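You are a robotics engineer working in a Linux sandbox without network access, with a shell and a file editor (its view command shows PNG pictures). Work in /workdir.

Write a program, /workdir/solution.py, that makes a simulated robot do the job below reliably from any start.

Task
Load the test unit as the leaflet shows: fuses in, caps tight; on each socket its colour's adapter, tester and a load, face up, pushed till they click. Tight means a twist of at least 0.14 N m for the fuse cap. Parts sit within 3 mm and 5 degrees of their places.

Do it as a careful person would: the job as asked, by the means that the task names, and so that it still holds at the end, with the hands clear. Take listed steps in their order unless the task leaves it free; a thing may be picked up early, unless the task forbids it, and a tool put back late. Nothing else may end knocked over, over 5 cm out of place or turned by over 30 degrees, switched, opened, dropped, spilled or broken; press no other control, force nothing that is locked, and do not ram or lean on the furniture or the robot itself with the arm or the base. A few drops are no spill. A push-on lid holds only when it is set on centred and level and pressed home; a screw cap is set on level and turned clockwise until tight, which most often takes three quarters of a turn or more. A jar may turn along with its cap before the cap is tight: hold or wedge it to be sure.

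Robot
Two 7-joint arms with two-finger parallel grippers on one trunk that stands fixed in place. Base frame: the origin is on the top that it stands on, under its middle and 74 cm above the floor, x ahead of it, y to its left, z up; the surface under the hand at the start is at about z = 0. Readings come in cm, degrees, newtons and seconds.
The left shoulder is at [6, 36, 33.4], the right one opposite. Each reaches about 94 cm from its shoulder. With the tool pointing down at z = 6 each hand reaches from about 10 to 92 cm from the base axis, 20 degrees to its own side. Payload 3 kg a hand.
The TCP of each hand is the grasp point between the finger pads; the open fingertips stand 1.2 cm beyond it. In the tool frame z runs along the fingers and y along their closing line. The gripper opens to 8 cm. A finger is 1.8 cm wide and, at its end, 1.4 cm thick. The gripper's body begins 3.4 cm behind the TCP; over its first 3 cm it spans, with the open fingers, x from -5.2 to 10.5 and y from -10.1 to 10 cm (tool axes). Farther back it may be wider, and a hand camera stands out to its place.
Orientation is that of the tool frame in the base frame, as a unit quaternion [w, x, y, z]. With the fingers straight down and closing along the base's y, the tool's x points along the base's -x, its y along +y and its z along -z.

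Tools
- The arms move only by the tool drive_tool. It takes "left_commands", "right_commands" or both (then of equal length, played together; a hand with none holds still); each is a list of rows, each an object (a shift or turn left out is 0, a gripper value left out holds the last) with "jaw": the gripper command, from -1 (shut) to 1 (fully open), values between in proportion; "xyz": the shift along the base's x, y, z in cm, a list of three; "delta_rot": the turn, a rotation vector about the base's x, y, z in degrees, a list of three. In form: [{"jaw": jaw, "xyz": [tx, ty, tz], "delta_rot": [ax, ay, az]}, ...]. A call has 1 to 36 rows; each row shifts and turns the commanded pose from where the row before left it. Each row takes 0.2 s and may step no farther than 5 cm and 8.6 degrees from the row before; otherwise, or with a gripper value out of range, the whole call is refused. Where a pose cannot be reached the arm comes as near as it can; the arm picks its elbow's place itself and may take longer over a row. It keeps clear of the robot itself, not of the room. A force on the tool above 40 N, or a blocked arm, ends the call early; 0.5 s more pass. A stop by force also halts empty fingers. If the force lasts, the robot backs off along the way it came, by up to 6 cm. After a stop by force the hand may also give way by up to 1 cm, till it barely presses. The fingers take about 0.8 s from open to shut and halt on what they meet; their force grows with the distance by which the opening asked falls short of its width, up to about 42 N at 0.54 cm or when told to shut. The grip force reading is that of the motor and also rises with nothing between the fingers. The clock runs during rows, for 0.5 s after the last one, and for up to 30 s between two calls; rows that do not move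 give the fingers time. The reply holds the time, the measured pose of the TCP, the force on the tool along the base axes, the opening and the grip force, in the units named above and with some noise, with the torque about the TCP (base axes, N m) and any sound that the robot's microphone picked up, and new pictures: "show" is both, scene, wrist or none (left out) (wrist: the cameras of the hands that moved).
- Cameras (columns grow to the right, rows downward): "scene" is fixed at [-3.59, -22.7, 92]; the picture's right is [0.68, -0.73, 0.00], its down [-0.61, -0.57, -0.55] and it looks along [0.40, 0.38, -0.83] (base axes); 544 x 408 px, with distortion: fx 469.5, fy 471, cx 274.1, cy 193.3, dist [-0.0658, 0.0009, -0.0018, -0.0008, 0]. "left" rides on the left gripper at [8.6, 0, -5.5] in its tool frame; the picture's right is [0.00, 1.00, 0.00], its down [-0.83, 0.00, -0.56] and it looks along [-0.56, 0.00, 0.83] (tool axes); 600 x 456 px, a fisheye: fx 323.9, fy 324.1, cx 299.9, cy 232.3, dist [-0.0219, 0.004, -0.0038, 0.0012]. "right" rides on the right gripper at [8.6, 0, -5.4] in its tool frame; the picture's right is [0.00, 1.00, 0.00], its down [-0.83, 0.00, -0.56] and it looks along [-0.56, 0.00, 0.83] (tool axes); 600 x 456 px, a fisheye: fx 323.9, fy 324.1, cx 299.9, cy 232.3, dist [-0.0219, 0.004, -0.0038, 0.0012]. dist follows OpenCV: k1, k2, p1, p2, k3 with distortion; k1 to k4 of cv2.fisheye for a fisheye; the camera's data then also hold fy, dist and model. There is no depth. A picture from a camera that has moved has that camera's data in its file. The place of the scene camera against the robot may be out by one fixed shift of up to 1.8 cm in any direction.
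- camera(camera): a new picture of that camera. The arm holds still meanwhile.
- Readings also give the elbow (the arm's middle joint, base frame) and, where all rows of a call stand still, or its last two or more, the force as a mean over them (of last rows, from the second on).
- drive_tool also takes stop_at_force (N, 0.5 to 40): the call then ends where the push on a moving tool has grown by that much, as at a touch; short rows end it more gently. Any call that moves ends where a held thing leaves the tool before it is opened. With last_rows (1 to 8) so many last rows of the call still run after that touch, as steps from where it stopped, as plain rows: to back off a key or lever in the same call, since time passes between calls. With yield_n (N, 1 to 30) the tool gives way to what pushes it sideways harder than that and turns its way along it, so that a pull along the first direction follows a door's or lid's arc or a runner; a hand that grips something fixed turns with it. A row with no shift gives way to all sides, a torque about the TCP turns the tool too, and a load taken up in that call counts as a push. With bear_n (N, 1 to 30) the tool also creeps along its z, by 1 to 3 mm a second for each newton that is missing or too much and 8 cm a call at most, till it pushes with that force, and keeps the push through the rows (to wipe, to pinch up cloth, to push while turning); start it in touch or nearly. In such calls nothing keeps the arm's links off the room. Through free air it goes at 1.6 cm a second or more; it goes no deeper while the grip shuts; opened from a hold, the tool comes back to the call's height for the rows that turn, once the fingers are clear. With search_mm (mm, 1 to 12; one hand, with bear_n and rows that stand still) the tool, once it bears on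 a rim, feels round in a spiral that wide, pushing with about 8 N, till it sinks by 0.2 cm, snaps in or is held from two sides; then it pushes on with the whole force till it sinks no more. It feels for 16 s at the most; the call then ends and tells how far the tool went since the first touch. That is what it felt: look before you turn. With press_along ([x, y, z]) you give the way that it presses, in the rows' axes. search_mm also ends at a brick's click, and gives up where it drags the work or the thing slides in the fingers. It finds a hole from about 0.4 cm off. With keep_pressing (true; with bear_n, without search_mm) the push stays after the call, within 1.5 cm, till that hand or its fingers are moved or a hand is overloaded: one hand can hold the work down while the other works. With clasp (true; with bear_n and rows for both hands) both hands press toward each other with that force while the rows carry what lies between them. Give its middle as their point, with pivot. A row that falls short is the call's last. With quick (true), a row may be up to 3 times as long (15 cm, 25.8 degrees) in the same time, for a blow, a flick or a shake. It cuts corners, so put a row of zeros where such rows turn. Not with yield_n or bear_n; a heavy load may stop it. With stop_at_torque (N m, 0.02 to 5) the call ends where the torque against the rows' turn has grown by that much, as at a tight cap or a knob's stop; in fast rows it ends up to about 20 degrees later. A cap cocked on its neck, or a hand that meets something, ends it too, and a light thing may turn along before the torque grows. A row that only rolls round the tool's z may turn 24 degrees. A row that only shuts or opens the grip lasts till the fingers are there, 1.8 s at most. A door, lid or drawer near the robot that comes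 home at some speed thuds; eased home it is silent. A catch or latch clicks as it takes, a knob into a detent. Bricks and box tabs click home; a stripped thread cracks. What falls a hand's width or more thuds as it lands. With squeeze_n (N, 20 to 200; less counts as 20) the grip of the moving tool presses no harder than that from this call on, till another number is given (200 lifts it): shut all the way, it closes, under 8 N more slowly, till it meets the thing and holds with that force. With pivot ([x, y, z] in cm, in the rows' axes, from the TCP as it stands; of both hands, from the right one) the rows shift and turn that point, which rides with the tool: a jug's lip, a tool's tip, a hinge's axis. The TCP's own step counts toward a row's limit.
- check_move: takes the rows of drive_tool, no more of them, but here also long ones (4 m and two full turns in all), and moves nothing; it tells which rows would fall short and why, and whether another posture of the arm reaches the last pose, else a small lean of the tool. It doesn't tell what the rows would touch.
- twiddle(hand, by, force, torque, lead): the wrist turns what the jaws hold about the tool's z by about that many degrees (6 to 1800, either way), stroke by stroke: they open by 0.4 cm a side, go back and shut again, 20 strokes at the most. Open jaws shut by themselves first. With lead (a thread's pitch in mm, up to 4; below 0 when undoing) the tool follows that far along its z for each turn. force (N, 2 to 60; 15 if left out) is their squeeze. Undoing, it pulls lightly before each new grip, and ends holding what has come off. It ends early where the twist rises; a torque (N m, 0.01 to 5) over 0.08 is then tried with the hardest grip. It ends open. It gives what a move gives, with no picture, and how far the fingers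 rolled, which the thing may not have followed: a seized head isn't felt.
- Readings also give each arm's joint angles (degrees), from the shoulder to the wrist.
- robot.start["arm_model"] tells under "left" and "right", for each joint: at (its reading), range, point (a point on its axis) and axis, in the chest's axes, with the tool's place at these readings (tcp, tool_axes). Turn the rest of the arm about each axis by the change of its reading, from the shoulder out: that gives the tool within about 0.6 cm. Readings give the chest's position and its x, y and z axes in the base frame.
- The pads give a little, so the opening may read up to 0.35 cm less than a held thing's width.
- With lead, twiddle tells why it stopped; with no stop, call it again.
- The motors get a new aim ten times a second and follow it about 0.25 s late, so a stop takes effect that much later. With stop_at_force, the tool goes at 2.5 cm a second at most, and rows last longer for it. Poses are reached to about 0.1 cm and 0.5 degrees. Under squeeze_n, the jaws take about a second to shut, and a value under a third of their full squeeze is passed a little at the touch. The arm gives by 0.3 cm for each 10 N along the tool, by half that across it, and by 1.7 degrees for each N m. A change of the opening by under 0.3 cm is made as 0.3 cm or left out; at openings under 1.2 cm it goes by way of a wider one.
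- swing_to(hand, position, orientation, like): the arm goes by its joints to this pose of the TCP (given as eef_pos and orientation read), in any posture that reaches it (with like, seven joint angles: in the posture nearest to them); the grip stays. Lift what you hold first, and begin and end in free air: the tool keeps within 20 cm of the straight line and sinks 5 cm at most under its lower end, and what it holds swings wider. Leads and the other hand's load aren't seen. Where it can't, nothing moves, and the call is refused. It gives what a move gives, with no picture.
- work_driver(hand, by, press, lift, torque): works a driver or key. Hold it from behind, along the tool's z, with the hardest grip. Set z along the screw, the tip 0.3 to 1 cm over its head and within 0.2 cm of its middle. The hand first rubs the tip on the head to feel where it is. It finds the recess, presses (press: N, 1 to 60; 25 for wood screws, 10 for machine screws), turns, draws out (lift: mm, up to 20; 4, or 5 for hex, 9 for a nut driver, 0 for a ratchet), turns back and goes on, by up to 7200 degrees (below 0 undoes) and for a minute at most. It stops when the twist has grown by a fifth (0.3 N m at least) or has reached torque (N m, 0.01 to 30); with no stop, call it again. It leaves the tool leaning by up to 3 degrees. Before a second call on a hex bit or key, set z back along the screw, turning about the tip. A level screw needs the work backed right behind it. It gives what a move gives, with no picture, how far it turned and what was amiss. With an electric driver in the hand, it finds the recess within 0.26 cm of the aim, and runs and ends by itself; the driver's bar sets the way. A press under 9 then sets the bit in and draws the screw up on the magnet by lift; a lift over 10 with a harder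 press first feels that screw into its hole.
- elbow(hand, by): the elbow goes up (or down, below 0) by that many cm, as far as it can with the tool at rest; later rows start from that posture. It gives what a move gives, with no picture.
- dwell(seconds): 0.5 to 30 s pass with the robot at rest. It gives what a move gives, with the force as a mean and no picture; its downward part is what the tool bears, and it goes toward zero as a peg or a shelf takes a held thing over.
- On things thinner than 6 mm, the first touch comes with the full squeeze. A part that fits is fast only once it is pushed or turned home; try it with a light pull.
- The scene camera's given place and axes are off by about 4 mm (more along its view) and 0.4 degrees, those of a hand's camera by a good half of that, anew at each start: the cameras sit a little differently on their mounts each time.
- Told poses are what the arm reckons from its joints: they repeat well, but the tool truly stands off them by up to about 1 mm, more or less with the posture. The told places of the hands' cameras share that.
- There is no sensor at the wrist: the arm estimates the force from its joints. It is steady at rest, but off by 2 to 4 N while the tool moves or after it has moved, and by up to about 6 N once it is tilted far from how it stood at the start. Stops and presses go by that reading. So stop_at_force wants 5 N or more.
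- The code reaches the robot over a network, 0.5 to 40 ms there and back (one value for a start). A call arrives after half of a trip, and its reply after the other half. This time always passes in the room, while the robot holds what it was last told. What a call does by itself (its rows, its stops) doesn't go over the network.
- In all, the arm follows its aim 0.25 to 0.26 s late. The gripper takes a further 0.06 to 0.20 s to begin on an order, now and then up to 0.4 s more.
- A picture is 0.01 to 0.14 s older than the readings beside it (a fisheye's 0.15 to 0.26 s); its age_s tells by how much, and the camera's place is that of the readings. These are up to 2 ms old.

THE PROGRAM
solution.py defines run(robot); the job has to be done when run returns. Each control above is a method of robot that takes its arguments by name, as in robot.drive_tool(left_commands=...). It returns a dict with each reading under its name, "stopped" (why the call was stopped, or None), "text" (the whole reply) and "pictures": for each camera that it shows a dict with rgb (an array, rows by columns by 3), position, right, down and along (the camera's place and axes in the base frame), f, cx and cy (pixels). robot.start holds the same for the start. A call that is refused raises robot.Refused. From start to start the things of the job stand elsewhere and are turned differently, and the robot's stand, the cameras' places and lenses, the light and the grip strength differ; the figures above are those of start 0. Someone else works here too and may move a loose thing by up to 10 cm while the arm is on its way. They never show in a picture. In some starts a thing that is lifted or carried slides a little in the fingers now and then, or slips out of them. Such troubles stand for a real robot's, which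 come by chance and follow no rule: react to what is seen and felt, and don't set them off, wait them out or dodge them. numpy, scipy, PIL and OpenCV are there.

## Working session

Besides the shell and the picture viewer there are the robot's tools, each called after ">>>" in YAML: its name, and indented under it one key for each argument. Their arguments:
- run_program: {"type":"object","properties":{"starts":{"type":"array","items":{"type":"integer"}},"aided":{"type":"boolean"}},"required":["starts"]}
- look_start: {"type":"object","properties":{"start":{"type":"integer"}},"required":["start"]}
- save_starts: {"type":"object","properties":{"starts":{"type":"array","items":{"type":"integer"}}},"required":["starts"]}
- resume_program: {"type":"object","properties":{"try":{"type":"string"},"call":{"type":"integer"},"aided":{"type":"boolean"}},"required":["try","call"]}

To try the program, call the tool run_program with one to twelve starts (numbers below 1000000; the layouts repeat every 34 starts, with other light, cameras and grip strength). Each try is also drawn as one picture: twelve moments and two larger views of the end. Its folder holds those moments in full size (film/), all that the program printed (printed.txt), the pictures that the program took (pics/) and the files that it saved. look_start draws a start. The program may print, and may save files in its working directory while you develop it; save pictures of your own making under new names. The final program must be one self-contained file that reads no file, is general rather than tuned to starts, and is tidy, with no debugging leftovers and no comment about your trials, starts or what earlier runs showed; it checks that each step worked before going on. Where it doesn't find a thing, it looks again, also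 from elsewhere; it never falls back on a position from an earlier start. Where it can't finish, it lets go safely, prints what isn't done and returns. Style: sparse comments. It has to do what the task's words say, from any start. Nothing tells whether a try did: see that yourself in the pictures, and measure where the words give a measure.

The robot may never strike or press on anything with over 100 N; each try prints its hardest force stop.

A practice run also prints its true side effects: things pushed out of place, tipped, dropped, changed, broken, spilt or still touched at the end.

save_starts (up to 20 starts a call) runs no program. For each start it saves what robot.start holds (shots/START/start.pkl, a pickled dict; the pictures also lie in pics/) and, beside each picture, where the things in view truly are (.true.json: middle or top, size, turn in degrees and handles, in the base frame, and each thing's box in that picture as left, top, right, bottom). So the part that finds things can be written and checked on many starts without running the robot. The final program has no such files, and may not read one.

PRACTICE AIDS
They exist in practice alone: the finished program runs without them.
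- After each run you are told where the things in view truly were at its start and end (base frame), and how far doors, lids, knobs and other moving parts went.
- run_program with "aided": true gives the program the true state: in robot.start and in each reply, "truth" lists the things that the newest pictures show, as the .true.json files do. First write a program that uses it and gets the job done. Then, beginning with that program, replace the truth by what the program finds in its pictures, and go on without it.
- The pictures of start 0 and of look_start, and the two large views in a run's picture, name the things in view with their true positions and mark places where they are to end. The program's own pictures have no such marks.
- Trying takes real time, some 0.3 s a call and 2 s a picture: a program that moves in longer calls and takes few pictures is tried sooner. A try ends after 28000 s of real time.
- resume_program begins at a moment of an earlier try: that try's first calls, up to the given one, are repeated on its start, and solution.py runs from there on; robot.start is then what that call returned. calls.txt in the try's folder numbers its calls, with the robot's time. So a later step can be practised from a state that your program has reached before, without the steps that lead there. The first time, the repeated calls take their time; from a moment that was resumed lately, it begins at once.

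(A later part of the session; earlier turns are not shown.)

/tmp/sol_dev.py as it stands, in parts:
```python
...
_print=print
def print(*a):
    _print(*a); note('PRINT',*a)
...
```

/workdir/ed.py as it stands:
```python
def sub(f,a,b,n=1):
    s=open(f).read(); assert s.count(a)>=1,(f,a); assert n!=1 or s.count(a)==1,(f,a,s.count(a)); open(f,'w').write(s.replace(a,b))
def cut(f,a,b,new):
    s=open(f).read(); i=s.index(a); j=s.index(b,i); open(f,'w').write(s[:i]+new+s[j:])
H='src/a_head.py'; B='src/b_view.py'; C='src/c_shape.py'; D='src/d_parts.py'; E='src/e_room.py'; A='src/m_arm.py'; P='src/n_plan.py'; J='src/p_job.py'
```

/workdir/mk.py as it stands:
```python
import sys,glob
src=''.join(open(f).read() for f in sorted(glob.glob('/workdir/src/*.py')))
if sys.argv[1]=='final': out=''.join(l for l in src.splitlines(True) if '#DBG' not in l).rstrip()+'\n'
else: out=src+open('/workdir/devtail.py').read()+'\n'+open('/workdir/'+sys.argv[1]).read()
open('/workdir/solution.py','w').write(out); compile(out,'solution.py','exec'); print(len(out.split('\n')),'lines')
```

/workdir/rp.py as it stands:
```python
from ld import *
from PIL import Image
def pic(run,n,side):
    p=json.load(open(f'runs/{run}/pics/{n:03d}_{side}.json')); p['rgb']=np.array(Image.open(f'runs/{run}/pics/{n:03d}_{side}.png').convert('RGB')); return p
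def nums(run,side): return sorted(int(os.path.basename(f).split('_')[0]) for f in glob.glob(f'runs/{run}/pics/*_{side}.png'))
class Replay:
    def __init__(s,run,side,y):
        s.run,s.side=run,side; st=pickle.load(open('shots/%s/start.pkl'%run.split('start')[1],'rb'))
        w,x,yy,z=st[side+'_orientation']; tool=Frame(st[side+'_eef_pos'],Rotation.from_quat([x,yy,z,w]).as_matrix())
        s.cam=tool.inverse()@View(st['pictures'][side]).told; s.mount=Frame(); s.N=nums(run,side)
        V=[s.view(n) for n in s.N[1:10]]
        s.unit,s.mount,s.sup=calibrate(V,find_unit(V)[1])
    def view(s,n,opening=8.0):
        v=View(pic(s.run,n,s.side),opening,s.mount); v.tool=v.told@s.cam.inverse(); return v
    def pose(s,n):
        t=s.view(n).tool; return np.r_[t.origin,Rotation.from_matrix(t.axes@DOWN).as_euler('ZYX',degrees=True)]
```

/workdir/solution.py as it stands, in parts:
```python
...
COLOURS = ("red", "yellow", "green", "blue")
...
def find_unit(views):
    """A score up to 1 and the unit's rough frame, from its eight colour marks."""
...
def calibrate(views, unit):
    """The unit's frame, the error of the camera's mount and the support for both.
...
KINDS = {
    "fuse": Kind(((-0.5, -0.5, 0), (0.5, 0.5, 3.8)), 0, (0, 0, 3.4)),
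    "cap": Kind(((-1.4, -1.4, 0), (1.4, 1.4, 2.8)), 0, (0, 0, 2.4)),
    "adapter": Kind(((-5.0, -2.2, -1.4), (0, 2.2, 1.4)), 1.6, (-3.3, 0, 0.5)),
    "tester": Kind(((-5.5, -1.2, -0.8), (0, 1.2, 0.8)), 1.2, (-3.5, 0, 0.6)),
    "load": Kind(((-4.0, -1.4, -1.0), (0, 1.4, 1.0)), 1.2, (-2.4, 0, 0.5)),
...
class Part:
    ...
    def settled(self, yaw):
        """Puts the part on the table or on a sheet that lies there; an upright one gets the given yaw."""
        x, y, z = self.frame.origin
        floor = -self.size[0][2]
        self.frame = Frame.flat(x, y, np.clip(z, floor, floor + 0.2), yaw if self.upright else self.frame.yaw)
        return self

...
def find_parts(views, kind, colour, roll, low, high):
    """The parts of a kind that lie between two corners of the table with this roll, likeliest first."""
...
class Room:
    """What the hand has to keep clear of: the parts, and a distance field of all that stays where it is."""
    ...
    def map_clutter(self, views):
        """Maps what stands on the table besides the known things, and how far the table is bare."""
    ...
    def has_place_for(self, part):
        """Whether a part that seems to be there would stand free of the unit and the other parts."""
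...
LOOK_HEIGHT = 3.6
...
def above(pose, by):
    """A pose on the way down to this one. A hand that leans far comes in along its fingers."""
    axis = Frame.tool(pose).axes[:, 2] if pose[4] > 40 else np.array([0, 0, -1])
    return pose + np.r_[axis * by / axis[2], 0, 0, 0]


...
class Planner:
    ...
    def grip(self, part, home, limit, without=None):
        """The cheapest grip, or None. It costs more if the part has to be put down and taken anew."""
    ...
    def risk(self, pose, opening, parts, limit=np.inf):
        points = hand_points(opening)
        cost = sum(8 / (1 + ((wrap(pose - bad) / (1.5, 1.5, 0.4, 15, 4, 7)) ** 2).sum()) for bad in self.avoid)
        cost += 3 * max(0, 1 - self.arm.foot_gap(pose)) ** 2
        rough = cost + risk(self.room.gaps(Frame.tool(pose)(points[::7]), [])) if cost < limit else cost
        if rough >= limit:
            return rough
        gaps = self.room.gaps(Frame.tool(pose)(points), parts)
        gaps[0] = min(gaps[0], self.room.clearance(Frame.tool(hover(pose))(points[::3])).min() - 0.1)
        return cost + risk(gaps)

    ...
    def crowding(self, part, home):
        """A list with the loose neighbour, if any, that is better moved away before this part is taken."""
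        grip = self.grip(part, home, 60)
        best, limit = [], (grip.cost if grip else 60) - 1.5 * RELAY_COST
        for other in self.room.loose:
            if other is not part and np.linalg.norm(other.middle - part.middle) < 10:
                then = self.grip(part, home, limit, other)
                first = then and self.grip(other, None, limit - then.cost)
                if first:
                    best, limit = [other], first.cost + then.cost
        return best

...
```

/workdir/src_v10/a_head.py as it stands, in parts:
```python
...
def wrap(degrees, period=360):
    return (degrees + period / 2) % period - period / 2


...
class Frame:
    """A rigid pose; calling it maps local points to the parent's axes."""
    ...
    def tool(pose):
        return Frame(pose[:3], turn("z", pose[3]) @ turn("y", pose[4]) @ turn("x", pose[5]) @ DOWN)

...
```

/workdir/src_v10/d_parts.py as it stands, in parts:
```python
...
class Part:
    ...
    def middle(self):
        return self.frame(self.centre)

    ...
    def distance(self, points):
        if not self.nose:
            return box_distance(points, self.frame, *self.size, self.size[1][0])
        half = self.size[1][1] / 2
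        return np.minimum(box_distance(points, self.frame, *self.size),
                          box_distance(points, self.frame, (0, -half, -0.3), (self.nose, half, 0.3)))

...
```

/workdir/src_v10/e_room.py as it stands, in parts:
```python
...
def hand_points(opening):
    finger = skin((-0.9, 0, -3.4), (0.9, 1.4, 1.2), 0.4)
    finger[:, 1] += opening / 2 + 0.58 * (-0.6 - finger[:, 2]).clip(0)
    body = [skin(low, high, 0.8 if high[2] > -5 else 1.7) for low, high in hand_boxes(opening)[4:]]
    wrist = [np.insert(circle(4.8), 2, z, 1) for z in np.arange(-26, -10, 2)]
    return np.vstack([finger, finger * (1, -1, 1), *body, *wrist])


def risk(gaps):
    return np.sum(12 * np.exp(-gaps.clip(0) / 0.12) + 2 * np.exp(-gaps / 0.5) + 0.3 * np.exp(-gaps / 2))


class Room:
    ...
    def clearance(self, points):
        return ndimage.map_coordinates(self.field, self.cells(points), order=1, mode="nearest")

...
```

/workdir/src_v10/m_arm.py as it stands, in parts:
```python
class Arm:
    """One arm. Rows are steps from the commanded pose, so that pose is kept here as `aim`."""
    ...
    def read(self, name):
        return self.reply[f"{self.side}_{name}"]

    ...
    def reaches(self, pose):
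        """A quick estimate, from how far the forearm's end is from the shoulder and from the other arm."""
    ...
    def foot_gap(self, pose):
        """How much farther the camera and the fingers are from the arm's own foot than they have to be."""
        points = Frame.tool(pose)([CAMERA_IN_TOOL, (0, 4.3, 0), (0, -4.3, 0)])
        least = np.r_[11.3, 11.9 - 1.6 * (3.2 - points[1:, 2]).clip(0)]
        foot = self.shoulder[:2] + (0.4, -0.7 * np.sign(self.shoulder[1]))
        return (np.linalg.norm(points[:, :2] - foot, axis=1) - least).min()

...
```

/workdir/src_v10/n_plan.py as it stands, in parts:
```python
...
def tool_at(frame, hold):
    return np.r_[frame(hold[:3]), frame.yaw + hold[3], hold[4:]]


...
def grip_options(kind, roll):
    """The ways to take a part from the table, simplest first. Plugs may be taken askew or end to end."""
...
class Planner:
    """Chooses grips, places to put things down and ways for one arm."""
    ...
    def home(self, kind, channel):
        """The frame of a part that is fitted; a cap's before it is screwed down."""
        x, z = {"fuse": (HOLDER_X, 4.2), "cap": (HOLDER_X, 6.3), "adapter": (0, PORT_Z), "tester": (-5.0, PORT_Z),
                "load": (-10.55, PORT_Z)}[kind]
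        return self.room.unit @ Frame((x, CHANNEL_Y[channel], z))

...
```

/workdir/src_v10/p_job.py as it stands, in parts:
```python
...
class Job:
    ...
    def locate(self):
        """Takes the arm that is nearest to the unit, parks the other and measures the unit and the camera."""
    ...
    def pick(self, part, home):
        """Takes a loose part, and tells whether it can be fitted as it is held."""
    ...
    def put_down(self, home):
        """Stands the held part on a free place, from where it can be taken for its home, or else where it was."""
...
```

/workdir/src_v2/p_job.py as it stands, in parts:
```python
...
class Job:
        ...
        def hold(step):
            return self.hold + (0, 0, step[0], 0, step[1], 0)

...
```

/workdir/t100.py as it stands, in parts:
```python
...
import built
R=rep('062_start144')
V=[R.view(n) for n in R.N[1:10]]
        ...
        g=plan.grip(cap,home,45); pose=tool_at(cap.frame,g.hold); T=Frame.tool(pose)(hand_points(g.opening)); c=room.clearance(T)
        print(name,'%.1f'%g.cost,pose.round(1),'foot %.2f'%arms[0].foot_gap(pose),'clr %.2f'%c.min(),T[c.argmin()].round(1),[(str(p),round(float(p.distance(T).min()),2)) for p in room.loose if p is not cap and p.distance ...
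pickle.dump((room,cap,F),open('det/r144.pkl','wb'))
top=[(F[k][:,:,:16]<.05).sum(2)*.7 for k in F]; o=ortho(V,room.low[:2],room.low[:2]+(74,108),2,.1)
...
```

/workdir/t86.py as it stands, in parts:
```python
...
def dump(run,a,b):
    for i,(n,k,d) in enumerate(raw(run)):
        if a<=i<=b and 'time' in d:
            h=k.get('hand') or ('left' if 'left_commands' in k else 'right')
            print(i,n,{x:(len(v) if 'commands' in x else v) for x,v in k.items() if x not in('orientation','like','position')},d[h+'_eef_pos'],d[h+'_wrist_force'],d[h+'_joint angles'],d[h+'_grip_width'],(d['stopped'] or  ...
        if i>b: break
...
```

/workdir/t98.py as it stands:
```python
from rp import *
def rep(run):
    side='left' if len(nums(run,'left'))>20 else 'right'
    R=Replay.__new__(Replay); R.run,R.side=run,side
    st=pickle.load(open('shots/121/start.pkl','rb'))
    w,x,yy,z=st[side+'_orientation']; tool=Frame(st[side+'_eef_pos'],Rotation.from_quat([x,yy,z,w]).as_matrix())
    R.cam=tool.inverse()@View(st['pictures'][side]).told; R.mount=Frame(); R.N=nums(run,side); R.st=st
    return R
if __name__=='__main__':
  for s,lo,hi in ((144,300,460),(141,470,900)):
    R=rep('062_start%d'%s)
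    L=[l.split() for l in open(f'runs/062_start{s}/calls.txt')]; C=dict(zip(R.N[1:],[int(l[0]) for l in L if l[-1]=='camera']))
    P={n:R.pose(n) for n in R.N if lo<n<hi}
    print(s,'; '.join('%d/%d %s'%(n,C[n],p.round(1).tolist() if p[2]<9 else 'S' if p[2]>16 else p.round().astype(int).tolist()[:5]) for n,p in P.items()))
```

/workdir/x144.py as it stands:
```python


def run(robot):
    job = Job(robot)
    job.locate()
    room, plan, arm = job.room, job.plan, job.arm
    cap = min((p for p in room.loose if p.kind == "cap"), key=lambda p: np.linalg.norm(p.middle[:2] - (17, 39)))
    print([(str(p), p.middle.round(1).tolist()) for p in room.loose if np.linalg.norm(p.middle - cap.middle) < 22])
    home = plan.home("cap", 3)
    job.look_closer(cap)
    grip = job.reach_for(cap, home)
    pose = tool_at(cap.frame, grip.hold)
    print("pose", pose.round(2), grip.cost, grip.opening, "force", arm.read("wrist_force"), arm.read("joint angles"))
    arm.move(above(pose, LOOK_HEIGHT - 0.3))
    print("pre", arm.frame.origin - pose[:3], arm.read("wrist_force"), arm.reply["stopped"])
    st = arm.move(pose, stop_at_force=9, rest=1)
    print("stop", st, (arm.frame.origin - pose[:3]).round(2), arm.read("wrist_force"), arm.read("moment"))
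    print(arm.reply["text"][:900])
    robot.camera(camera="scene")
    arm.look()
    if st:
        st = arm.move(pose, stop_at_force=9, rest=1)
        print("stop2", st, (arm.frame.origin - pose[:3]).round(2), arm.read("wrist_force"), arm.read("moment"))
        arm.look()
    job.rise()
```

>>> run_program:
  starts: [144]

```text
start 144: the program crashed; ended at 0 s after 0 calls; force stops 0; side effects: none; picture: runs/063_start144/film.png
truly, at the start (base frame, cm): cartridge fuse middle [43.3, 54.9, 1.9], turned 12.0 degrees; cartridge fuse middle [22.1, 17.6, 1.9], turned 42.0 degrees; cartridge fuse middle [37.8, 20.5, 1.9], turned 72.0 degrees; power adapter middle [38.0, 40.3, 1.6], turned -83.0 degrees; usb tester middle [23.7, -11.5, 0.8], turned -113.0 degrees; load resistor middle [25.4, -2.9, 1.0], turned -70.0 degrees; power adapter middle [28.6, 40.0, 1.6], turned -94.0 degrees; usb tester middle [18.6, 11.9, 0.8], turned -63.0 degrees; load resistor middle [35.1, -11.9, 1.0], turned -92.0 degrees; fuse cap middle [17.1, 39.1, 1.4], turned -176.0 degrees; power adapter middle [38.4, 47.0, 1.6], turned -87.0 degrees; usb tester middle [45.0, -3.0, 0.8], turned -70.0 degrees; load resistor middle [33.5, 8.8, 1.0], turned -53.0 degrees; fuse cap middle [38.5, 26.0, 1.4], turned -47.0 degrees; power adapter middle [29.0, 47.2, 1.6], turned -93.0 degrees; usb tester middle [41.6, 11.3, 0.8], turned -94.0 degrees
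truly, at the end (base frame, cm): cartridge fuse middle [43.3, 54.9, 1.9], turned 12.0 degrees; cartridge fuse middle [22.1, 17.6, 1.9], turned 42.0 degrees; cartridge fuse middle [37.8, 20.5, 1.9], turned 72.0 degrees; power adapter middle [38.0, 40.3, 1.6], turned -83.0 degrees; usb tester middle [23.7, -11.5, 0.8], turned -113.0 degrees; load resistor middle [25.4, -2.9, 1.0], turned -70.0 degrees; power adapter middle [28.6, 40.0, 1.6], turned -94.0 degrees; usb tester middle [18.6, 11.9, 0.8], turned -63.0 degrees; load resistor middle [35.1, -11.9, 1.0], turned -92.0 degrees; fuse cap middle [17.1, 39.1, 1.4], turned -176.0 degrees; power adapter middle [38.4, 47.0, 1.6], turned -87.0 degrees; usb tester middle [45.0, -3.0, 0.8], turned -70.0 degrees; load resistor middle [33.5, 8.8, 1.0], turned -53.0 degrees; fuse cap middle [38.5, 26.0, 1.4], turned -47.0 degrees; power adapter middle [29.0, 47.2, 1.6], turned -93.0 degrees; usb tester middle [41.6, 11.3, 0.8], turned -94.0 degrees
Traceback (most recent call last):
  File "solution.py", line 1719, in run
    job.locate()
    ~~~~~~~~~~^^
  File "solution.py", line 1170, in locate
    unit, support = self.glimpse_unit(), 0
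                    ~~~~~~~~~~~~~~~~~^^
  File "solution.py", line 1160, in glimpse_unit
    note("unit", score, unit and unit.origin)  #DBG
    ~~~~^^^^^^^^^^^^^^^^^^^^^^^^^^^^^^^^^^^^^
  File "solution.py", line 1703, in note
    r=REC[0]; LOG.write('%d %.0f '%(r.n,r.last.get('time',0))+' '.join(map(_f,a))+'\n'); LOG.flush()
                                    ^^^
AttributeError: 'NoneType' object has no attribute 'n'
```

```bash
cd /workdir; sed -i 's/^def run(robot):/def main(robot):/' x144.py; python3 mk.py x144.py
```

```text
1740 lines
```

>>> run_program:
  starts: [144]

```text
start 144: the program ran to its end; ended at 27 s after 21 calls; force stops 0; side effects: none; picture: runs/064_start144/film.png
truly, at the start (base frame, cm): cartridge fuse middle [43.3, 54.9, 1.9], turned 12.0 degrees; cartridge fuse middle [22.1, 17.6, 1.9], turned 42.0 degrees; cartridge fuse middle [37.8, 20.5, 1.9], turned 72.0 degrees; power adapter middle [38.0, 40.3, 1.6], turned -83.0 degrees; usb tester middle [23.7, -11.5, 0.8], turned -113.0 degrees; load resistor middle [25.4, -2.9, 1.0], turned -70.0 degrees; power adapter middle [28.6, 40.0, 1.6], turned -94.0 degrees; usb tester middle [18.6, 11.9, 0.8], turned -63.0 degrees; load resistor middle [35.1, -11.9, 1.0], turned -92.0 degrees; fuse cap middle [17.1, 39.1, 1.4], turned -176.0 degrees; power adapter middle [38.4, 47.0, 1.6], turned -87.0 degrees; usb tester middle [45.0, -3.0, 0.8], turned -70.0 degrees; load resistor middle [33.5, 8.8, 1.0], turned -53.0 degrees; fuse cap middle [38.5, 26.0, 1.4], turned -47.0 degrees; power adapter middle [29.0, 47.2, 1.6], turned -93.0 degrees; usb tester middle [41.6, 11.3, 0.8], turned -94.0 degrees
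truly, at the end (base frame, cm): cartridge fuse middle [12.1, 19.1, 1.9], turned -105.0 degrees; cartridge fuse middle [43.3, 54.9, 1.9], turned 12.0 degrees; cartridge fuse middle [22.1, 17.6, 1.9], turned 42.0 degrees; cartridge fuse middle [37.8, 20.5, 1.9], turned 72.0 degrees; power adapter middle [38.0, 40.3, 1.6], turned -83.0 degrees; usb tester middle [23.7, -11.5, 0.8], turned -113.0 degrees; load resistor middle [25.4, -2.9, 1.0], turned -70.0 degrees; fuse cap middle [12.6, 4.0, 1.4], turned 103.0 degrees; power adapter middle [28.6, 40.0, 1.6], turned -94.0 degrees; usb tester middle [18.6, 11.9, 0.8], turned -63.0 degrees; load resistor middle [35.1, -11.9, 1.0], turned -92.0 degrees; fuse cap middle [17.1, 39.1, 1.4], turned -176.0 degrees; power adapter middle [38.4, 47.0, 1.6], turned -87.0 degrees; usb tester middle [45.0, -3.0, 0.8], turned -70.0 degrees; load resistor middle [33.5, 8.8, 1.0], turned -53.0 degrees; fuse cap middle [38.5, 26.0, 1.4], turned -47.0 degrees
[('fuse', [12.0, 19.2, 1.9]), ('cap', [17.0, 39.2, 1.4]), ('green adapter', [37.5, 47.1, 1.6]), ('red adapter', [37.1, 40.2, 1.6]), ('blue adapter', [28.1, 47.3, 1.6]), ('yellow adapter', [27.6, 40.1, 1.6])]
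CRASH ValueError('setting an array element with a sequence. The requested array has an inhomogeneous shape after 2 dimensions. The detected shape was (6, 2) + inhomogeneous part.') ravel:2011 < _f:1700 < note:1703 < print:1706 < main:1722 < run:1710
end t=27.3 cpu=16 calls=21
```

```bash
cd /workdir; python3 - <<'EOF'
s=open('x144.py').read()
s=s.replace('''    print([(str(p), p.middle.round(1).tolist()) for p in room.loose if np.linalg.norm(p.middle - cap.middle) < 22])\n''','')
s=s.replace('print(','_print(')
open('x144.py','w').write(s)
EOF
python3 mk.py x144.py
```

```text
1739 lines
```

>>> run_program:
  starts: [144]

```text
start 144: the program ran to its end; ended at 61 s after 36 calls; force stops 0; side effects: none; picture: runs/065_start144/film.png
truly, at the start (base frame, cm): cartridge fuse middle [43.3, 54.9, 1.9], turned 12.0 degrees; cartridge fuse middle [22.1, 17.6, 1.9], turned 42.0 degrees; cartridge fuse middle [37.8, 20.5, 1.9], turned 72.0 degrees; power adapter middle [38.0, 40.3, 1.6], turned -83.0 degrees; usb tester middle [23.7, -11.5, 0.8], turned -113.0 degrees; load resistor middle [25.4, -2.9, 1.0], turned -70.0 degrees; power adapter middle [28.6, 40.0, 1.6], turned -94.0 degrees; usb tester middle [18.6, 11.9, 0.8], turned -63.0 degrees; load resistor middle [35.1, -11.9, 1.0], turned -92.0 degrees; fuse cap middle [17.1, 39.1, 1.4], turned -176.0 degrees; power adapter middle [38.4, 47.0, 1.6], turned -87.0 degrees; usb tester middle [45.0, -3.0, 0.8], turned -70.0 degrees; load resistor middle [33.5, 8.8, 1.0], turned -53.0 degrees; fuse cap middle [38.5, 26.0, 1.4], turned -47.0 degrees; power adapter middle [29.0, 47.2, 1.6], turned -93.0 degrees; usb tester middle [41.6, 11.3, 0.8], turned -94.0 degrees
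truly, at the end (base frame, cm): cartridge fuse middle [12.1, 19.1, 1.9], turned -105.0 degrees; cartridge fuse middle [22.1, 17.6, 1.9], turned 42.0 degrees; cartridge fuse middle [37.8, 20.5, 1.9], turned 72.0 degrees; power adapter middle [38.0, 40.3, 1.6], turned -83.0 degrees; usb tester middle [23.7, -11.5, 0.8], turned -113.0 degrees; load resistor middle [25.4, -2.9, 1.0], turned -70.0 degrees; fuse cap middle [12.6, 4.0, 1.4], turned 103.0 degrees; power adapter middle [28.6, 40.0, 1.6], turned -94.0 degrees; usb tester middle [18.6, 11.9, 0.8], turned -63.0 degrees; load resistor middle [35.1, -11.9, 1.0], turned -92.0 degrees; fuse cap middle [17.1, 39.1, 1.4], turned -176.0 degrees; power adapter middle [38.4, 47.0, 1.6], turned -87.0 degrees; usb tester middle [45.0, -3.0, 0.8], turned -70.0 degrees; load resistor middle [33.5, 8.8, 1.0], turned -53.0 degrees; fuse cap middle [38.5, 26.0, 1.4], turned -47.0 degrees; power adapter middle [29.0, 47.2, 1.6], turned -93.0 degrees
pose [ 17.42  39.55   2.48  45.04  60.   -15.  ] 17.208988507078 4.2 force [-5.1, 0.3, 0.3] [-24.1, 19.0, -19.8, 155.5, 21.4, 69.6, -12.4]
pre [2.83 5.28 3.25] [-5.2, 0.0, -0.9] None
stop stopped in row 2 (left hand): the force on the tool changed by as much as was asked; the commanded pose now lies on the row's line, as far along as the tool got [1.23 2.3  1.44] [-5.2, -2.0, 0.6] [0.12, -0.25, 0.21]
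time: 58.5
left_eef_pos: [18.65, 41.85, 3.92]
left_orientation: [-0.415, -0.391, 0.768, -0.294]
left_wrist_force: [-5.2, -2.0, 0.6]
left_moment: [0.12, -0.25, 0.21]
left_grip_width: 4.2
left_grasp_force: 0.0
left_joint angles: [-23.3, 21.6, -16.6, 160.0, 26.5, 63.0, -14.9]
left_elbow: [22.51, 45.71, 59.91]
right_eef_pos: [35.45, -56.63, 37.96]
right_orientation: [0.0, 0.0, 1.0, 0.0]
right_wrist_force: [0.0, 1.3, 0.4]
right_moment: [-0.12, 0.08, 0.02]
right_grip_width: 8.0
right_grasp_force: 0.0
right_joint angles: [4.8, -43.3, -32.7, 144.4, -22.6, 75.1, -14.2]
right_elbow: [-10.2, -41.82, 61.19]
left joints allow a turn about the tool's z of: [270.0, -160.0]
chest position: [-0.01, -0.0, 33.41]
chest axes: [[1.0, 0.0, 0.0], [0.0, 1.0, 0.0], [0.0, 0.0, 1.0]]
stopped in row 2 (left hand): the force on the tool changed by as much as was asked; the commanded pose now lies on the row's line, 
stop2 stopped in row 1 (left hand): the force on the tool changed by as much as was asked; the commanded pose now lies on the row's line, as far along as the tool got [1.22 2.24 1.37] [-4.9, -0.7, 0.2] [0.02, -0.23, 0.24]
end t=61.2 cpu=17 calls=36
```

```bash
cd /workdir; ls runs/065_start144/pics | tail -8; python3 - <<'EOF'
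import cv2,glob,numpy as np
f=sorted(glob.glob('runs/065_start144/pics/*.png'))
sc=cv2.imread([x for x in f if 'scene' in x][-1]); l=cv2.imread([x for x in f if 'left' in x][-1])
fl=sorted(glob.glob('runs/065_start144/film/*.png')); print(fl)
a=cv2.resize(sc,(1088,816),interpolation=cv2.INTER_CUBIC); b=cv2.resize(l,(1074,816))
cv2.imwrite('v/g.png',np.hstack([a,b]))
EOF
grep -n "def hand_boxes" -A16 src/*.py
```

```text
035_left.json
035_left.png
038_scene.json
038_scene.png
039_left.json
039_left.png
041_left.json
041_left.png
['runs/065_start144/film/00_0s.png', 'runs/065_start144/film/01_6s.png', 'runs/065_start144/film/02_6s.png', 'runs/065_start144/film/03_12s.png', 'runs/065_start144/film/04_17s.png', 'runs/065_start144/film/05_25s.png', 'runs/065_start144/film/06_25s.png', 'runs/065_start144/film/07_45s.png', 'runs/065_start144/film/08_55s.png', 'runs/065_start144/film/09_59s.png', 'runs/065_start144/film/10_59s.png', 'runs/065_start144/film/11_61s.png']
src/b_view.py:88:def hand_boxes(opening):
src/b_view.py-89-    """The hand as boxes (low and high corner) in tool axes: fingers, body, block and camera."""
src/b_view.py-90-    half, boxes = opening / 2, []
src/b_view.py-91-    for side in (-1, 1):
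src/b_view.py-92-        for inner, outer, back, front, x in ((0, 1.4, -1.0, 1.2, 0.9), (0.8, 2.6, -3.4, -1.0, 1.1)):
src/b_view.py-93-            ys = sorted((side * (half + inner), side * (half + outer)))
src/b_view.py-94-            boxes.append(((-x, ys[0], back), (x, ys[1], front)))
src/b_view.py-95-    return boxes + [((-1.6, -10.1, -5.4), (1.6, 10.1, -3.4)), ((-2.6, -10.1, -10.4), (2.6, 10.1, -5.4)),
src/b_view.py-96-                    ((-5.2, -1.5, -9.0), (-2.6, 1.5, -4.8)), ((7.0, -1.5, -8.2), (11.0, 1.5, -4.1)),
src/b_view.py-97-                    ((2.6, -1.5, -9.4), (7.0, 1.5, -6.6))]
src/b_view.py-98-
src/b_view.py-99-
src/b_view.py-100-def plan_view(views, name, points):
src/b_view.py-101-    """The mean of a colour map over the views that see the given points; near views count more."""
src/b_view.py-102-    total, weights = 0, 1e-3
src/b_view.py-103-    for view in views:
src/b_view.py-104-        pixels = view.pixel(points)
```

View /workdir/v/g.png

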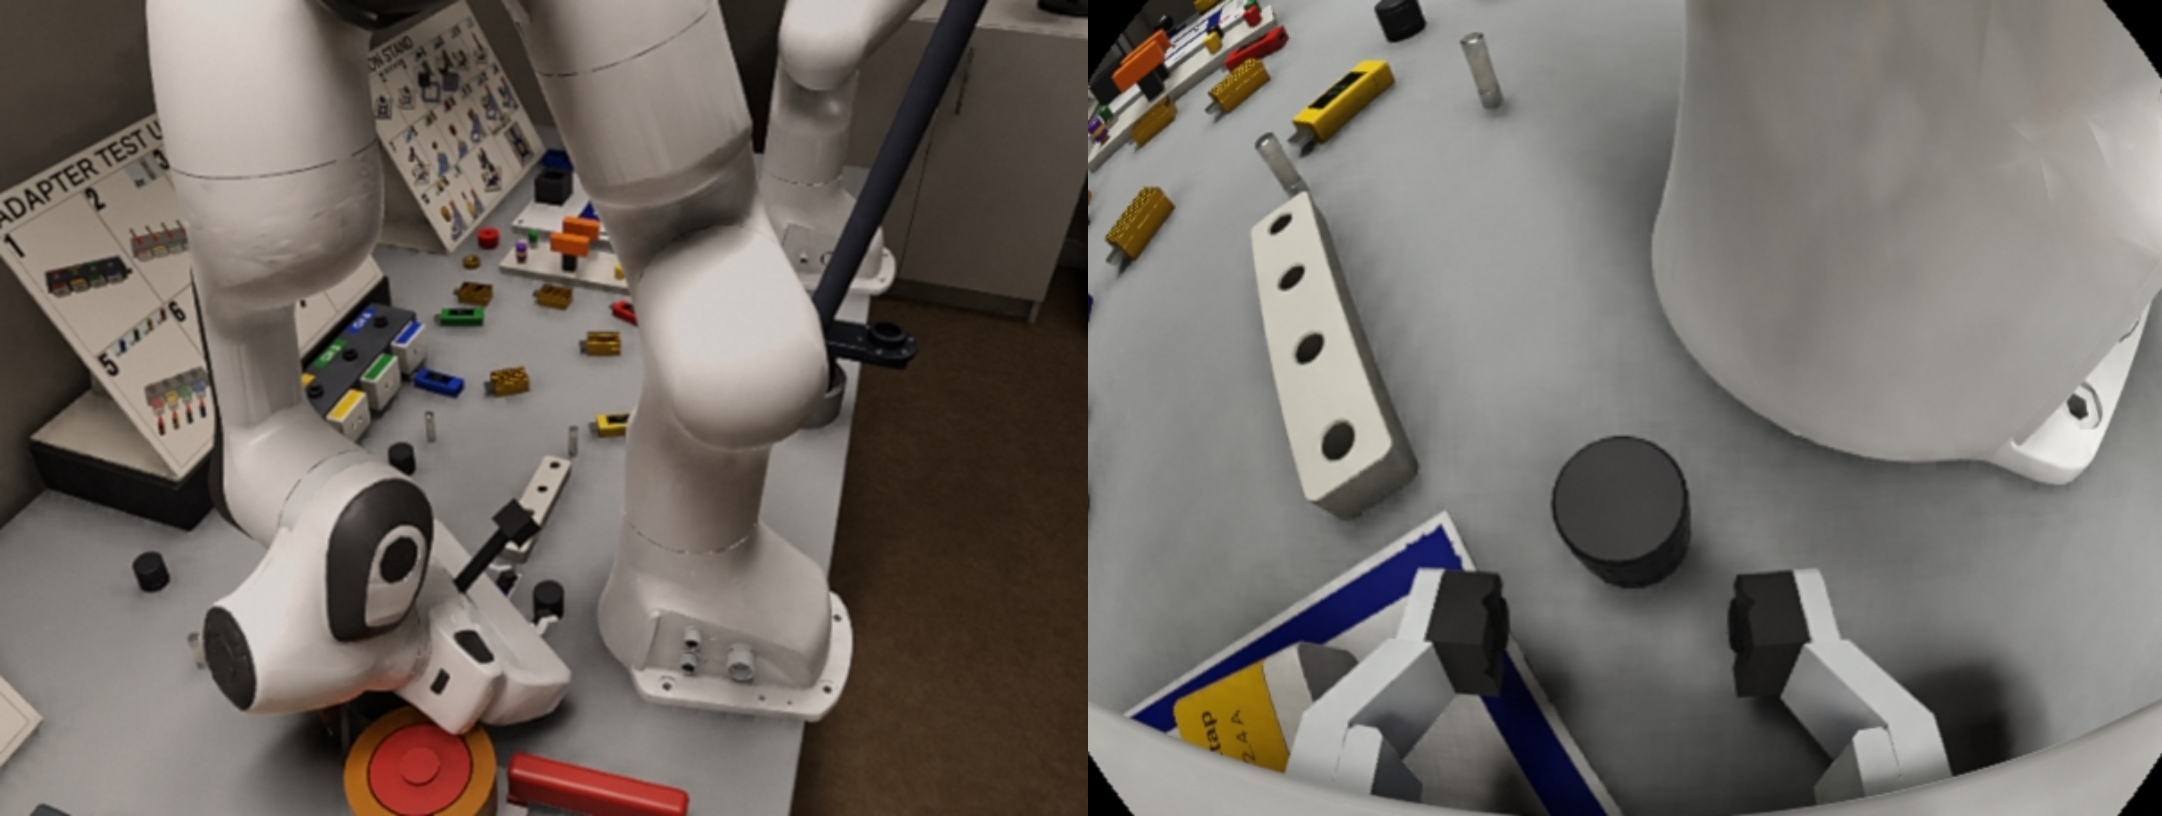

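```bash
cd /workdir; cat > t101.py <<'EOF'
from t98 import *
R=rep('062_start144')
class Rb: start=R.st
arms=[Arm(Rb,s) for s in('left','right')]
room,cap,F=pickle.load(open('det/r144.pkl','rb'))
plan=Planner(arms[0],room); home=plan.home('cap',3)
print([(str(p),p.middle.round(1).tolist()) for p in room.loose])
near=[o for o in room.parts if np.linalg.norm(o.middle-cap.middle)<18]
for name,parts in (('all',near),('noad',[cap])):
  best={}
  for g in grip_options('cap',0):
    pose=tool_at(cap.frame,g.hold)
    if not arms[0].reaches(pose): continue
    k=int(round(wrap(pose[3]))); lim=best.get(k,(70,))[0]
    c=g.cost+5*(not g.direct or abs(g.hold[4])>35)
    if c>=lim: continue
    c+=plan.risk(pose,g.opening,parts,lim-c)
    if c<lim and plan.reaches(pose): best[k]=(c,pose,g.opening)
  for k in sorted(best):
    c,pose,o=best[k]; T=Frame.tool(pose)(hand_points(o)); cl=room.clearance(T)
    print(name,k,'%.1f'%c,pose.round(1),o,'foot %.2f'%arms[0].foot_gap(pose),'clr %.2f'%cl.min(),T[cl.argmin()].round(1),[(str(p),round(float(p.distance(T).min()),2)) for p in parts if p is not cap and p.distance(T).min()<1.5])
pose=np.array([17.42+1.23,39.55+2.3,2.48+1.44,45,60,-15]); T=Frame.tool(pose)(hand_points(4.2)); cl=room.clearance(T)
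print('at stop',cl.min(),T[cl.argmin()],hand_points(4.2)[cl.argmin()],[(str(p),round(float(p.distance(T).min()),2)) for p in near], T[:,2].min())
top=(room.field[:,:,:16]<.05).sum(2)*.7
ix=lambda x:int((x-room.low[0])/.35); iy=lambda y:int((y-room.low[1])/.35)
print(np.arange(64,44,-1.))
for x in np.arange(34,12,-1.): print(x,' '.join('%4.1f'%top[ix(x),iy(y)] for y in np.arange(64,44,-1.)))
EOF
time python3 t101.py
```

```text
[('cap', [17.1, 39.1, 1.4]), ('load', [45.2, -9.1, 1.0]), ('blue tester', [41.0, 11.4, 0.9]), ('green adapter', [37.5, 47.0, 1.6]), ('load', [24.9, -3.1, 1.1]), ('load', [34.5, -11.9, 1.0]), ('red adapter', [37.1, 40.2, 1.6]), ('yellow adapter', [27.7, 40.1, 1.6]), ('red tester', [23.2, -11.4, 0.8]), ('blue adapter', [28.1, 47.3, 1.6]), ('green tester', [44.4, -3.2, 0.8]), ('yellow tester', [18.1, 11.7, 0.9]), ('load', [33.0, 8.5, 1.1])]
all 0 32.1 [17.6 39.1  2.9  0.1 55.   0. ] 4.3 foot -0.24 clr 1.47 [14.6 37.6 14.3] [('yellow adapter', -0.54)]
all 15 28.6 [17.5 39.3  3.4 15.1 55.   0. ] 4.3 foot 0.06 clr 1.75 [14.7 38.5 14.8] [('yellow adapter', -0.3)]
all 30 22.2 [17.5 39.4  3.4 30.1 55.   0. ] 4.3 foot -0.03 clr 1.33 [19.9 52.5  6.3] [('yellow adapter', 0.07), ('blue adapter', 0.89)]
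all 45 18.0 [ 17.4  39.5   2.6  45.1  60.  -15. ] 4.2 foot -0.21 clr 0.44 [21.5 53.3  6. ] [('yellow adapter', 0.74), ('blue adapter', 1.39)]
noad 0 9.6 [17.6 39.1  2.4  0.1 60.   0. ] 4.3 foot 0.56 clr 0.71 [21.3 29.   2.7] []
noad 15 9.0 [17.1 39.1  2.4 15.1 60.   0. ] 4.3 foot 0.45 clr 0.71 [23.3 30.3  2.7] []
noad 30 10.4 [17.1 39.1  2.4 30.1 60.   0. ] 4.3 foot 0.45 clr 0.41 [20.9 53.   5.3] []
noad 45 11.9 [17.4 39.5  2.4 45.1 55.   0. ] 4.3 foot 0.06 clr 0.63 [17.3 53.7  6.2] []
at stop -0.40393585 [18.15 54.36  5.82] [ -2.6    6.73 -10.4 ] [('cap', 1.58), ('yellow adapter', 1.88), ('blue adapter', 0.86)] 1.5407755995877932
[64. 63. 62. 61. 60. 59. 58. 57. 56. 55. 54. 53. 52. 51. 50. 49. 48. 47. 46. 45.]
34.0  0.0  0.0  0.0  0.0  0.0  0.0  0.0  0.0  0.0  0.0  0.0  0.0  0.0  0.0  0.0  0.0  0.0  0.0  0.0  0.0
33.0  0.0  0.0  0.0  0.0  0.0  0.0  0.0  6.3  6.3  6.3  6.3  0.0  0.0  0.0  0.0  0.0  0.0  0.0  0.0  0.0
32.0  0.0  0.0  0.0  0.0  0.0  0.0  6.3  6.3  6.3  6.3  6.3  0.0  0.0  0.0  0.0  0.0  0.0  0.0  0.0  0.0
31.0  0.0  0.0  0.0  0.0  0.0  0.0  6.3  6.3  6.3  6.3  6.3  0.0  0.0  0.0  0.0  0.0  0.0  0.0  0.0  0.0
30.0  0.0  0.0  0.0  0.0  0.0  6.3  6.3  6.3  6.3  6.3  2.1  0.0  0.0  0.0  0.0  0.0  0.0  0.0  0.0  0.0
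29.0  0.0  0.0  0.0  0.0  0.0  6.3  6.3  6.3  6.3  6.3  5.6  0.0  0.0  0.0  0.0  0.0  0.0  0.0  0.0  0.0
28.0  0.0  0.0  0.0  0.0  6.3  6.3  6.3  6.3  6.3  6.3  0.0  0.0  0.0  0.0  0.0  0.0  0.0  0.0  0.0  0.0
27.0  0.0  0.0  5.6  6.3  6.3  6.3  6.3  6.3  6.3  0.0  0.0  0.0  0.0  0.0  0.0  0.0  0.0  0.0  0.0  0.0
26.0  4.9  6.3  6.3  6.3  6.3  6.3  6.3  0.0  0.0  0.0  0.0  0.0  0.0  0.0  0.0  0.0  0.0  0.0  0.0  0.0
25.0  6.3  6.3  6.3  6.3  6.3  6.3  6.3  5.6  0.0  0.0  0.0  0.0  0.0  0.0  0.0  0.0  0.0  0.0  0.0  0.0
24.0  6.3  6.3  6.3  6.3  6.3  6.3  6.3  6.3  6.3  6.3  0.0  0.0  0.0  0.0  0.0  0.0  0.0  0.0  0.0  0.0
23.0  6.3  6.3  6.3  0.0  6.3  6.3  6.3  6.3  6.3  6.3  6.3  0.0  0.0  0.0  0.0  0.0  0.0  0.0  0.0  0.0
22.0  0.0  0.0  0.0  0.0  0.0  0.0  6.3  6.3  6.3  6.3  6.3  0.0  0.0  0.0  0.0  0.0  0.0  0.0  0.0  0.0
21.0  0.0  0.0  0.0  0.0  0.0  0.0  0.0  6.3  6.3  6.3  6.3  0.0  0.0  0.0  0.0  0.0  0.0  0.0  0.0  0.0
20.0  0.0  0.0  0.0  0.0  0.0  0.0  6.3  6.3  6.3  6.3  6.3  0.0  0.0  0.0  0.0  0.0  0.0  0.0  0.0  0.0
19.0  0.0  0.0  0.0  0.0  0.0  0.0  6.3  6.3  6.3  6.3  6.3  0.0  0.0  0.0  0.0  0.0  0.0  0.0  0.0  0.0
18.0  0.0  5.6  0.0  0.0  0.0  6.3  6.3  6.3  6.3  6.3  6.3  0.0  0.0  0.0  0.0  0.0  0.0  0.0  0.0  0.0
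17.0  5.6  5.6  6.3  6.3  6.3  6.3  6.3  6.3  6.3  6.3  6.3  0.0  0.0  0.0  0.0  0.0  0.0  0.0  0.0  0.0
16.0  6.3  6.3  6.3  6.3  6.3  7.7  7.7  7.7  6.3  0.0  0.0  0.0  0.0  0.0  0.0  0.0  0.0  0.0  0.0  0.0
15.0  6.3  6.3  6.3  6.3  7.0  7.7  7.7  7.7  6.3  0.0  0.0  0.0  0.0  0.0  0.0  0.0  0.0  0.0  0.0  0.0
14.0  6.3  6.3  6.3  6.3  6.3  7.0  7.7  7.0  4.9  0.0  0.0  0.0  0.0  0.0  0.0  0.0  0.0  0.0  0.0  0.0
13.0  0.0  0.0  4.9  6.3  6.3  6.3  5.6  6.3  6.3  6.3  0.0  0.0  0.0  0.0  0.0  0.0  0.0  0.0  0.0  0.0
real	0m2.098s
user	0m2.112s
sys	0m0.141s
```

```bash
cd /workdir; python3 - <<'EOF'
from ed import *
sub(P,'''        gaps = self.room.gaps(Frame.tool(pose)(points), parts)
''','''        way = [above(pose, by) for by in (np.linspace(0, LOOK_HEIGHT, 5) if pose[4] > 40 else (0,))]
        gaps = self.room.gaps(np.vstack([Frame.tool(one)(points) for one in way]), parts)
''')
sub(P,'np.linalg.norm(other.middle - part.middle) < 10:','np.linalg.norm(other.middle - part.middle) < 15:')
EOF
python3 mk.py final; cp solution.py final_v11.py; cat > t102.py <<'EOF'
import sys,os,time,importlib
os.environ['OMP_NUM_THREADS']='1'
from t98 import *
import final_v10 as old, final_v11 as new
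cv2.setNumThreads(1)
def room_of(run):
    f='det/room_%s.pkl'%run
    R=rep(run)
    class Rb: start=R.st
    arms=[Arm(Rb,s) for s in('left','right')]
    if os.path.exists(f): return pickle.load(open(f,'rb')),arms[R.side!='left']
    V=[R.view(n) for n in R.N[1:10]]
    R.unit,R.mount,sup=calibrate(V,find_unit(V)[1]); V=[R.view(n) for n in R.N[1:10]]
    room=Room(R.unit,arms); corners=R.unit.origin[:2]+((-46,-48),(22,48))
    wanted=collections.Counter((kind,COLOURS[c] if kind in('adapter','tester') else None) for kind in KINDS for c in range(4))
    found=[p for k,c in wanted for p in find_parts(V,k,c,0,*corners)]
    for p in sorted(found,key=lambda p:-p.score):
        if p.score>.52 and wanted[p.kind,p.colour] and room.has_place_for(p): wanted[p.kind,p.colour]-=1; room.loose.append(p.settled(R.unit.yaw))
    room.map_clutter(V); pickle.dump(room,open(f,'wb'))
    return room,arms[R.side!='left']
for run in sys.argv[1:]:
    try: room,arm=room_of(run)
    except Exception as e: print(run,'ERR',repr(e)); continue
    parts=list(room.loose); out=[]; s=int(run.split('start')[1])
    for i,kind in enumerate(KINDS):
        room.loose=[p for p in parts if list(KINDS).index(p.kind)>=i]
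        for p in [p for p in room.loose if p.kind==kind]:
            res=[]
            for M in (old,new):
                plan=M.Planner(arm,room); home=plan.home(kind,COLOURS.index(p.colour) if p.colour else 1); t=time.time()
                g=plan.grip(p,home,45); cr=plan.crowding(p,home)
                g2=plan.grip(p,home,45,cr[0]) if cr else g
                res.append('%s%s %s'%('%.0f'%g.cost if g else None,' -[%s]-> %.0f'%(cr[0],g2.cost) if cr else '',g2 and tool_at(p.frame,g2.hold)[3:].round().astype(int).tolist()))
            if res[0]!=res[1]: out.append('   %s %s: %s  => %s (%.1fs)'%(p,p.middle[:2].round(),*res,time.time()-t))
    print(s,'L%d'%(s%34),len(parts)); print('\n'.join(out)) if out else 0; sys.stdout.flush()
EOF
ls runs | grep -E "^(055|060|062)" | tr '\n' ' '
(timeout 200 python3 t102.py 062_start144 055_start116 055_start118 055_start120 055_start122 055_start124 060_start126 > o1.txt 2>&1 &
timeout 200 python3 t102.py 055_start117 055_start119 055_start121 055_start123 055_start125 060_start127 > o2.txt 2>&1; wait); cat o1.txt o2.txt
```

```text
1644 lines
055_start114 055_start115 055_start116 055_start117 055_start118 055_start119 055_start120 055_start121 055_start122 055_start123 055_start124 055_start125 060_start126 060_start127 060_start128 060_start129 060_start130 060_start131 060_start132 060_start133 060_start134 060_start135 060_start136 060_start137 062_start138 062_start139 062_start140 062_start141 062_start142 062_start143 062_start144 062_start145 062_start146 062_start147 062_start148 062_start149 Traceback (most recent call last):
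  File "/workdir/t102.py", line 3, in <module>
    from t98 import *
  File "/workdir/t98.py", line 1, in <module>
    from rp import *
  File "/workdir/rp.py", line 1, in <module>
    from ld import *
  File "/workdir/ld.py", line 9, in <module>
    np.set_printoptions(precision=2,suppress=True,linewidth=200)
    ^^
NameError: name 'np' is not defined
117 L15 20
119 L17 20
121 L19 20
123 L21 20
125 L23 20
```

```bash
cd /workdir; diff final_v10.py final_v11.py; 
(timeout 150 python3 t102.py 062_start144 055_start116 055_start118 055_start120  > o1.txt 2>&1 &
sleep 3; timeout 150 python3 t102.py 055_start122 055_start124 060_start126 060_start127 > o2.txt 2>&1; wait); cat o1.txt o2.txt
```

```text
1006c1006,1007
<         gaps = self.room.gaps(Frame.tool(pose)(points), parts)
---
>         way = [above(pose, by) for by in (np.linspace(0, LOOK_HEIGHT, 5) if pose[4] > 40 else (0,))]
>         gaps = self.room.gaps(np.vstack([Frame.tool(one)(points) for one in way]), parts)
1024c1025
<             if other is not part and np.linalg.norm(other.middle - part.middle) < 10:
---
>             if other is not part and np.linalg.norm(other.middle - part.middle) < 15:
144 L8 20
   cap [17. 39.]: 18 [45, 60, -15]  => 25 -[yellow adapter]-> 9 [15, 60, 0] (5.5s)
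116 L14 20
118 L16 20
120 L18 20
122 L20 20
124 L22 20
126 L24 20
   fuse [ 15. -30.]: 14 [30, 65, 0]  => 15 [15, 60, 0] (1.9s)
```

```bash
cd /workdir; cat > x144.py <<'EOF'


def main(robot):
    job = Job(robot)
    job.locate()
    room, plan, arm = job.room, job.plan, job.arm
    cap = min((p for p in room.loose if p.kind == "cap"), key=lambda p: np.linalg.norm(p.middle[:2] - (17, 39)))
    home = plan.home("cap", 3)
    for other in plan.crowding(cap, home):
        _print("away", other)
        job.pick(other, None)
        job.put_down(None)
    _print("ready", job.pick(cap, home), arm.read("grip_width"), job.target.round(1))
    job.put_down(home)
    _print("put", cap.middle.round(1))
EOF
python3 mk.py x144.py; (OMP_NUM_THREADS=1 timeout 240 python3 t102.py 060_start127 > o3.txt 2>&1; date >> o3.txt) > /dev/null 2>&1 &
sleep 1
```

```text
1731 lines
```

>>> run_program:
  starts: [144]

```text
start 144: the program ran to its end; ended at 97 s after 49 calls; force stops 0; side effects: none; picture: runs/066_start144/film.png
truly, at the start (base frame, cm): cartridge fuse middle [43.3, 54.9, 1.9], turned 12.0 degrees; cartridge fuse middle [22.1, 17.6, 1.9], turned 42.0 degrees; cartridge fuse middle [37.8, 20.5, 1.9], turned 72.0 degrees; power adapter middle [38.0, 40.3, 1.6], turned -83.0 degrees; usb tester middle [23.7, -11.5, 0.8], turned -113.0 degrees; load resistor middle [25.4, -2.9, 1.0], turned -70.0 degrees; power adapter middle [28.6, 40.0, 1.6], turned -94.0 degrees; usb tester middle [18.6, 11.9, 0.8], turned -63.0 degrees; load resistor middle [35.1, -11.9, 1.0], turned -92.0 degrees; fuse cap middle [17.1, 39.1, 1.4], turned -176.0 degrees; power adapter middle [38.4, 47.0, 1.6], turned -87.0 degrees; usb tester middle [45.0, -3.0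, 0.8], turned -70.0 degrees; load resistor middle [33.5, 8.8, 1.0], turned -53.0 degrees; fuse cap middle [38.5, 26.0, 1.4], turned -47.0 degrees; power adapter middle [29.0, 47.2, 1.6], turned -93.0 degrees; usb tester middle [41.6, 11.3, 0.8], turned -94.0 degrees
truly, at the end (base frame, cm): cartridge fuse middle [12.1, 19.1, 1.9], turned -105.0 degrees; cartridge fuse middle [43.3, 54.9, 1.9], turned 12.0 degrees; cartridge fuse middle [22.1, 17.6, 1.9], turned 42.0 degrees; cartridge fuse middle [37.8, 20.5, 1.9], turned 72.0 degrees; power adapter middle [38.0, 40.3, 1.6], turned -83.0 degrees; usb tester middle [23.7, -11.5, 0.8], turned -113.0 degrees; load resistor middle [25.4, -2.9, 1.0], turned -70.0 degrees; fuse cap middle [12.6, 4.0, 1.4], turned 103.0 degrees; power adapter middle [22.9, 5.1, 1.4], turned -90.0 degrees; usb tester middle [18.6, 11.9, 0.8], turned -63.0 degrees; load resistor middle [35.1, -11.9, 1.0], turned -92.0 degrees; fuse cap middle [28.0, 14.1, 1.4], turned -131.0 degrees; power adapter middle [38.4, 47.0, 1.6], turned -87.0 degrees; usb tester middle [45.0, -3.0, 0.8], turned -70.0 degrees; load resistor middle [33.5, 8.8, 1.0], turned -53.0 degrees; fuse cap middle [38.5, 26.0, 1.4], turned -47.0 degrees
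away yellow adapter
ready False 2.7 [17.  39.2  2.4 15.  60.   0. ]
put [28.  14.   1.4]
end t=97.4 cpu=26 calls=49
```

```bash
cd /workdir; cat o3.txt; cat runs/066_start144/log.txt | cut -c1-200; python3 mk.py final; cmp solution.py final_v11.py; awk 'length>120' solution.py | wc -l; grep -c -E "note\(|trace|DBG" solution.py
```

```text
127 L25 20
0 0 unit 0.77 [44.8 19.6 0]
21 28 cal [44.95 20.03 0] 0.04 0.62
21 28 stock 20 {}  load 0.78 [-12. -12.]
21 28 pick yellow adapter [-17.29 20.09] 3.93 [-3.3 0 0.5 0 25 0] 5.20 True 0
25 57 low 1 0.93 [0.02 -0.05 0.08] -0.23
25 57 face 1.22
28 61 shut 4.38 -3.30 0.48
31 65 put yellow adapter [-20.5 -15] 0.04
35 70 pick cap [-27.89 19.16] 9.28 [0 0 2.4 15 60 0] 4.30 False 0
39 79 low 1 1.00 [0.13 -0.03 -0.03] -0.06
42 85 shut 2.70 0.01 2.43
45 90 put cap [-17 -6] 60.04
49 97 PRINT end t=97.4 cpu=26 calls=49
1644 lines
0
0
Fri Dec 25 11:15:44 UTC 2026
```

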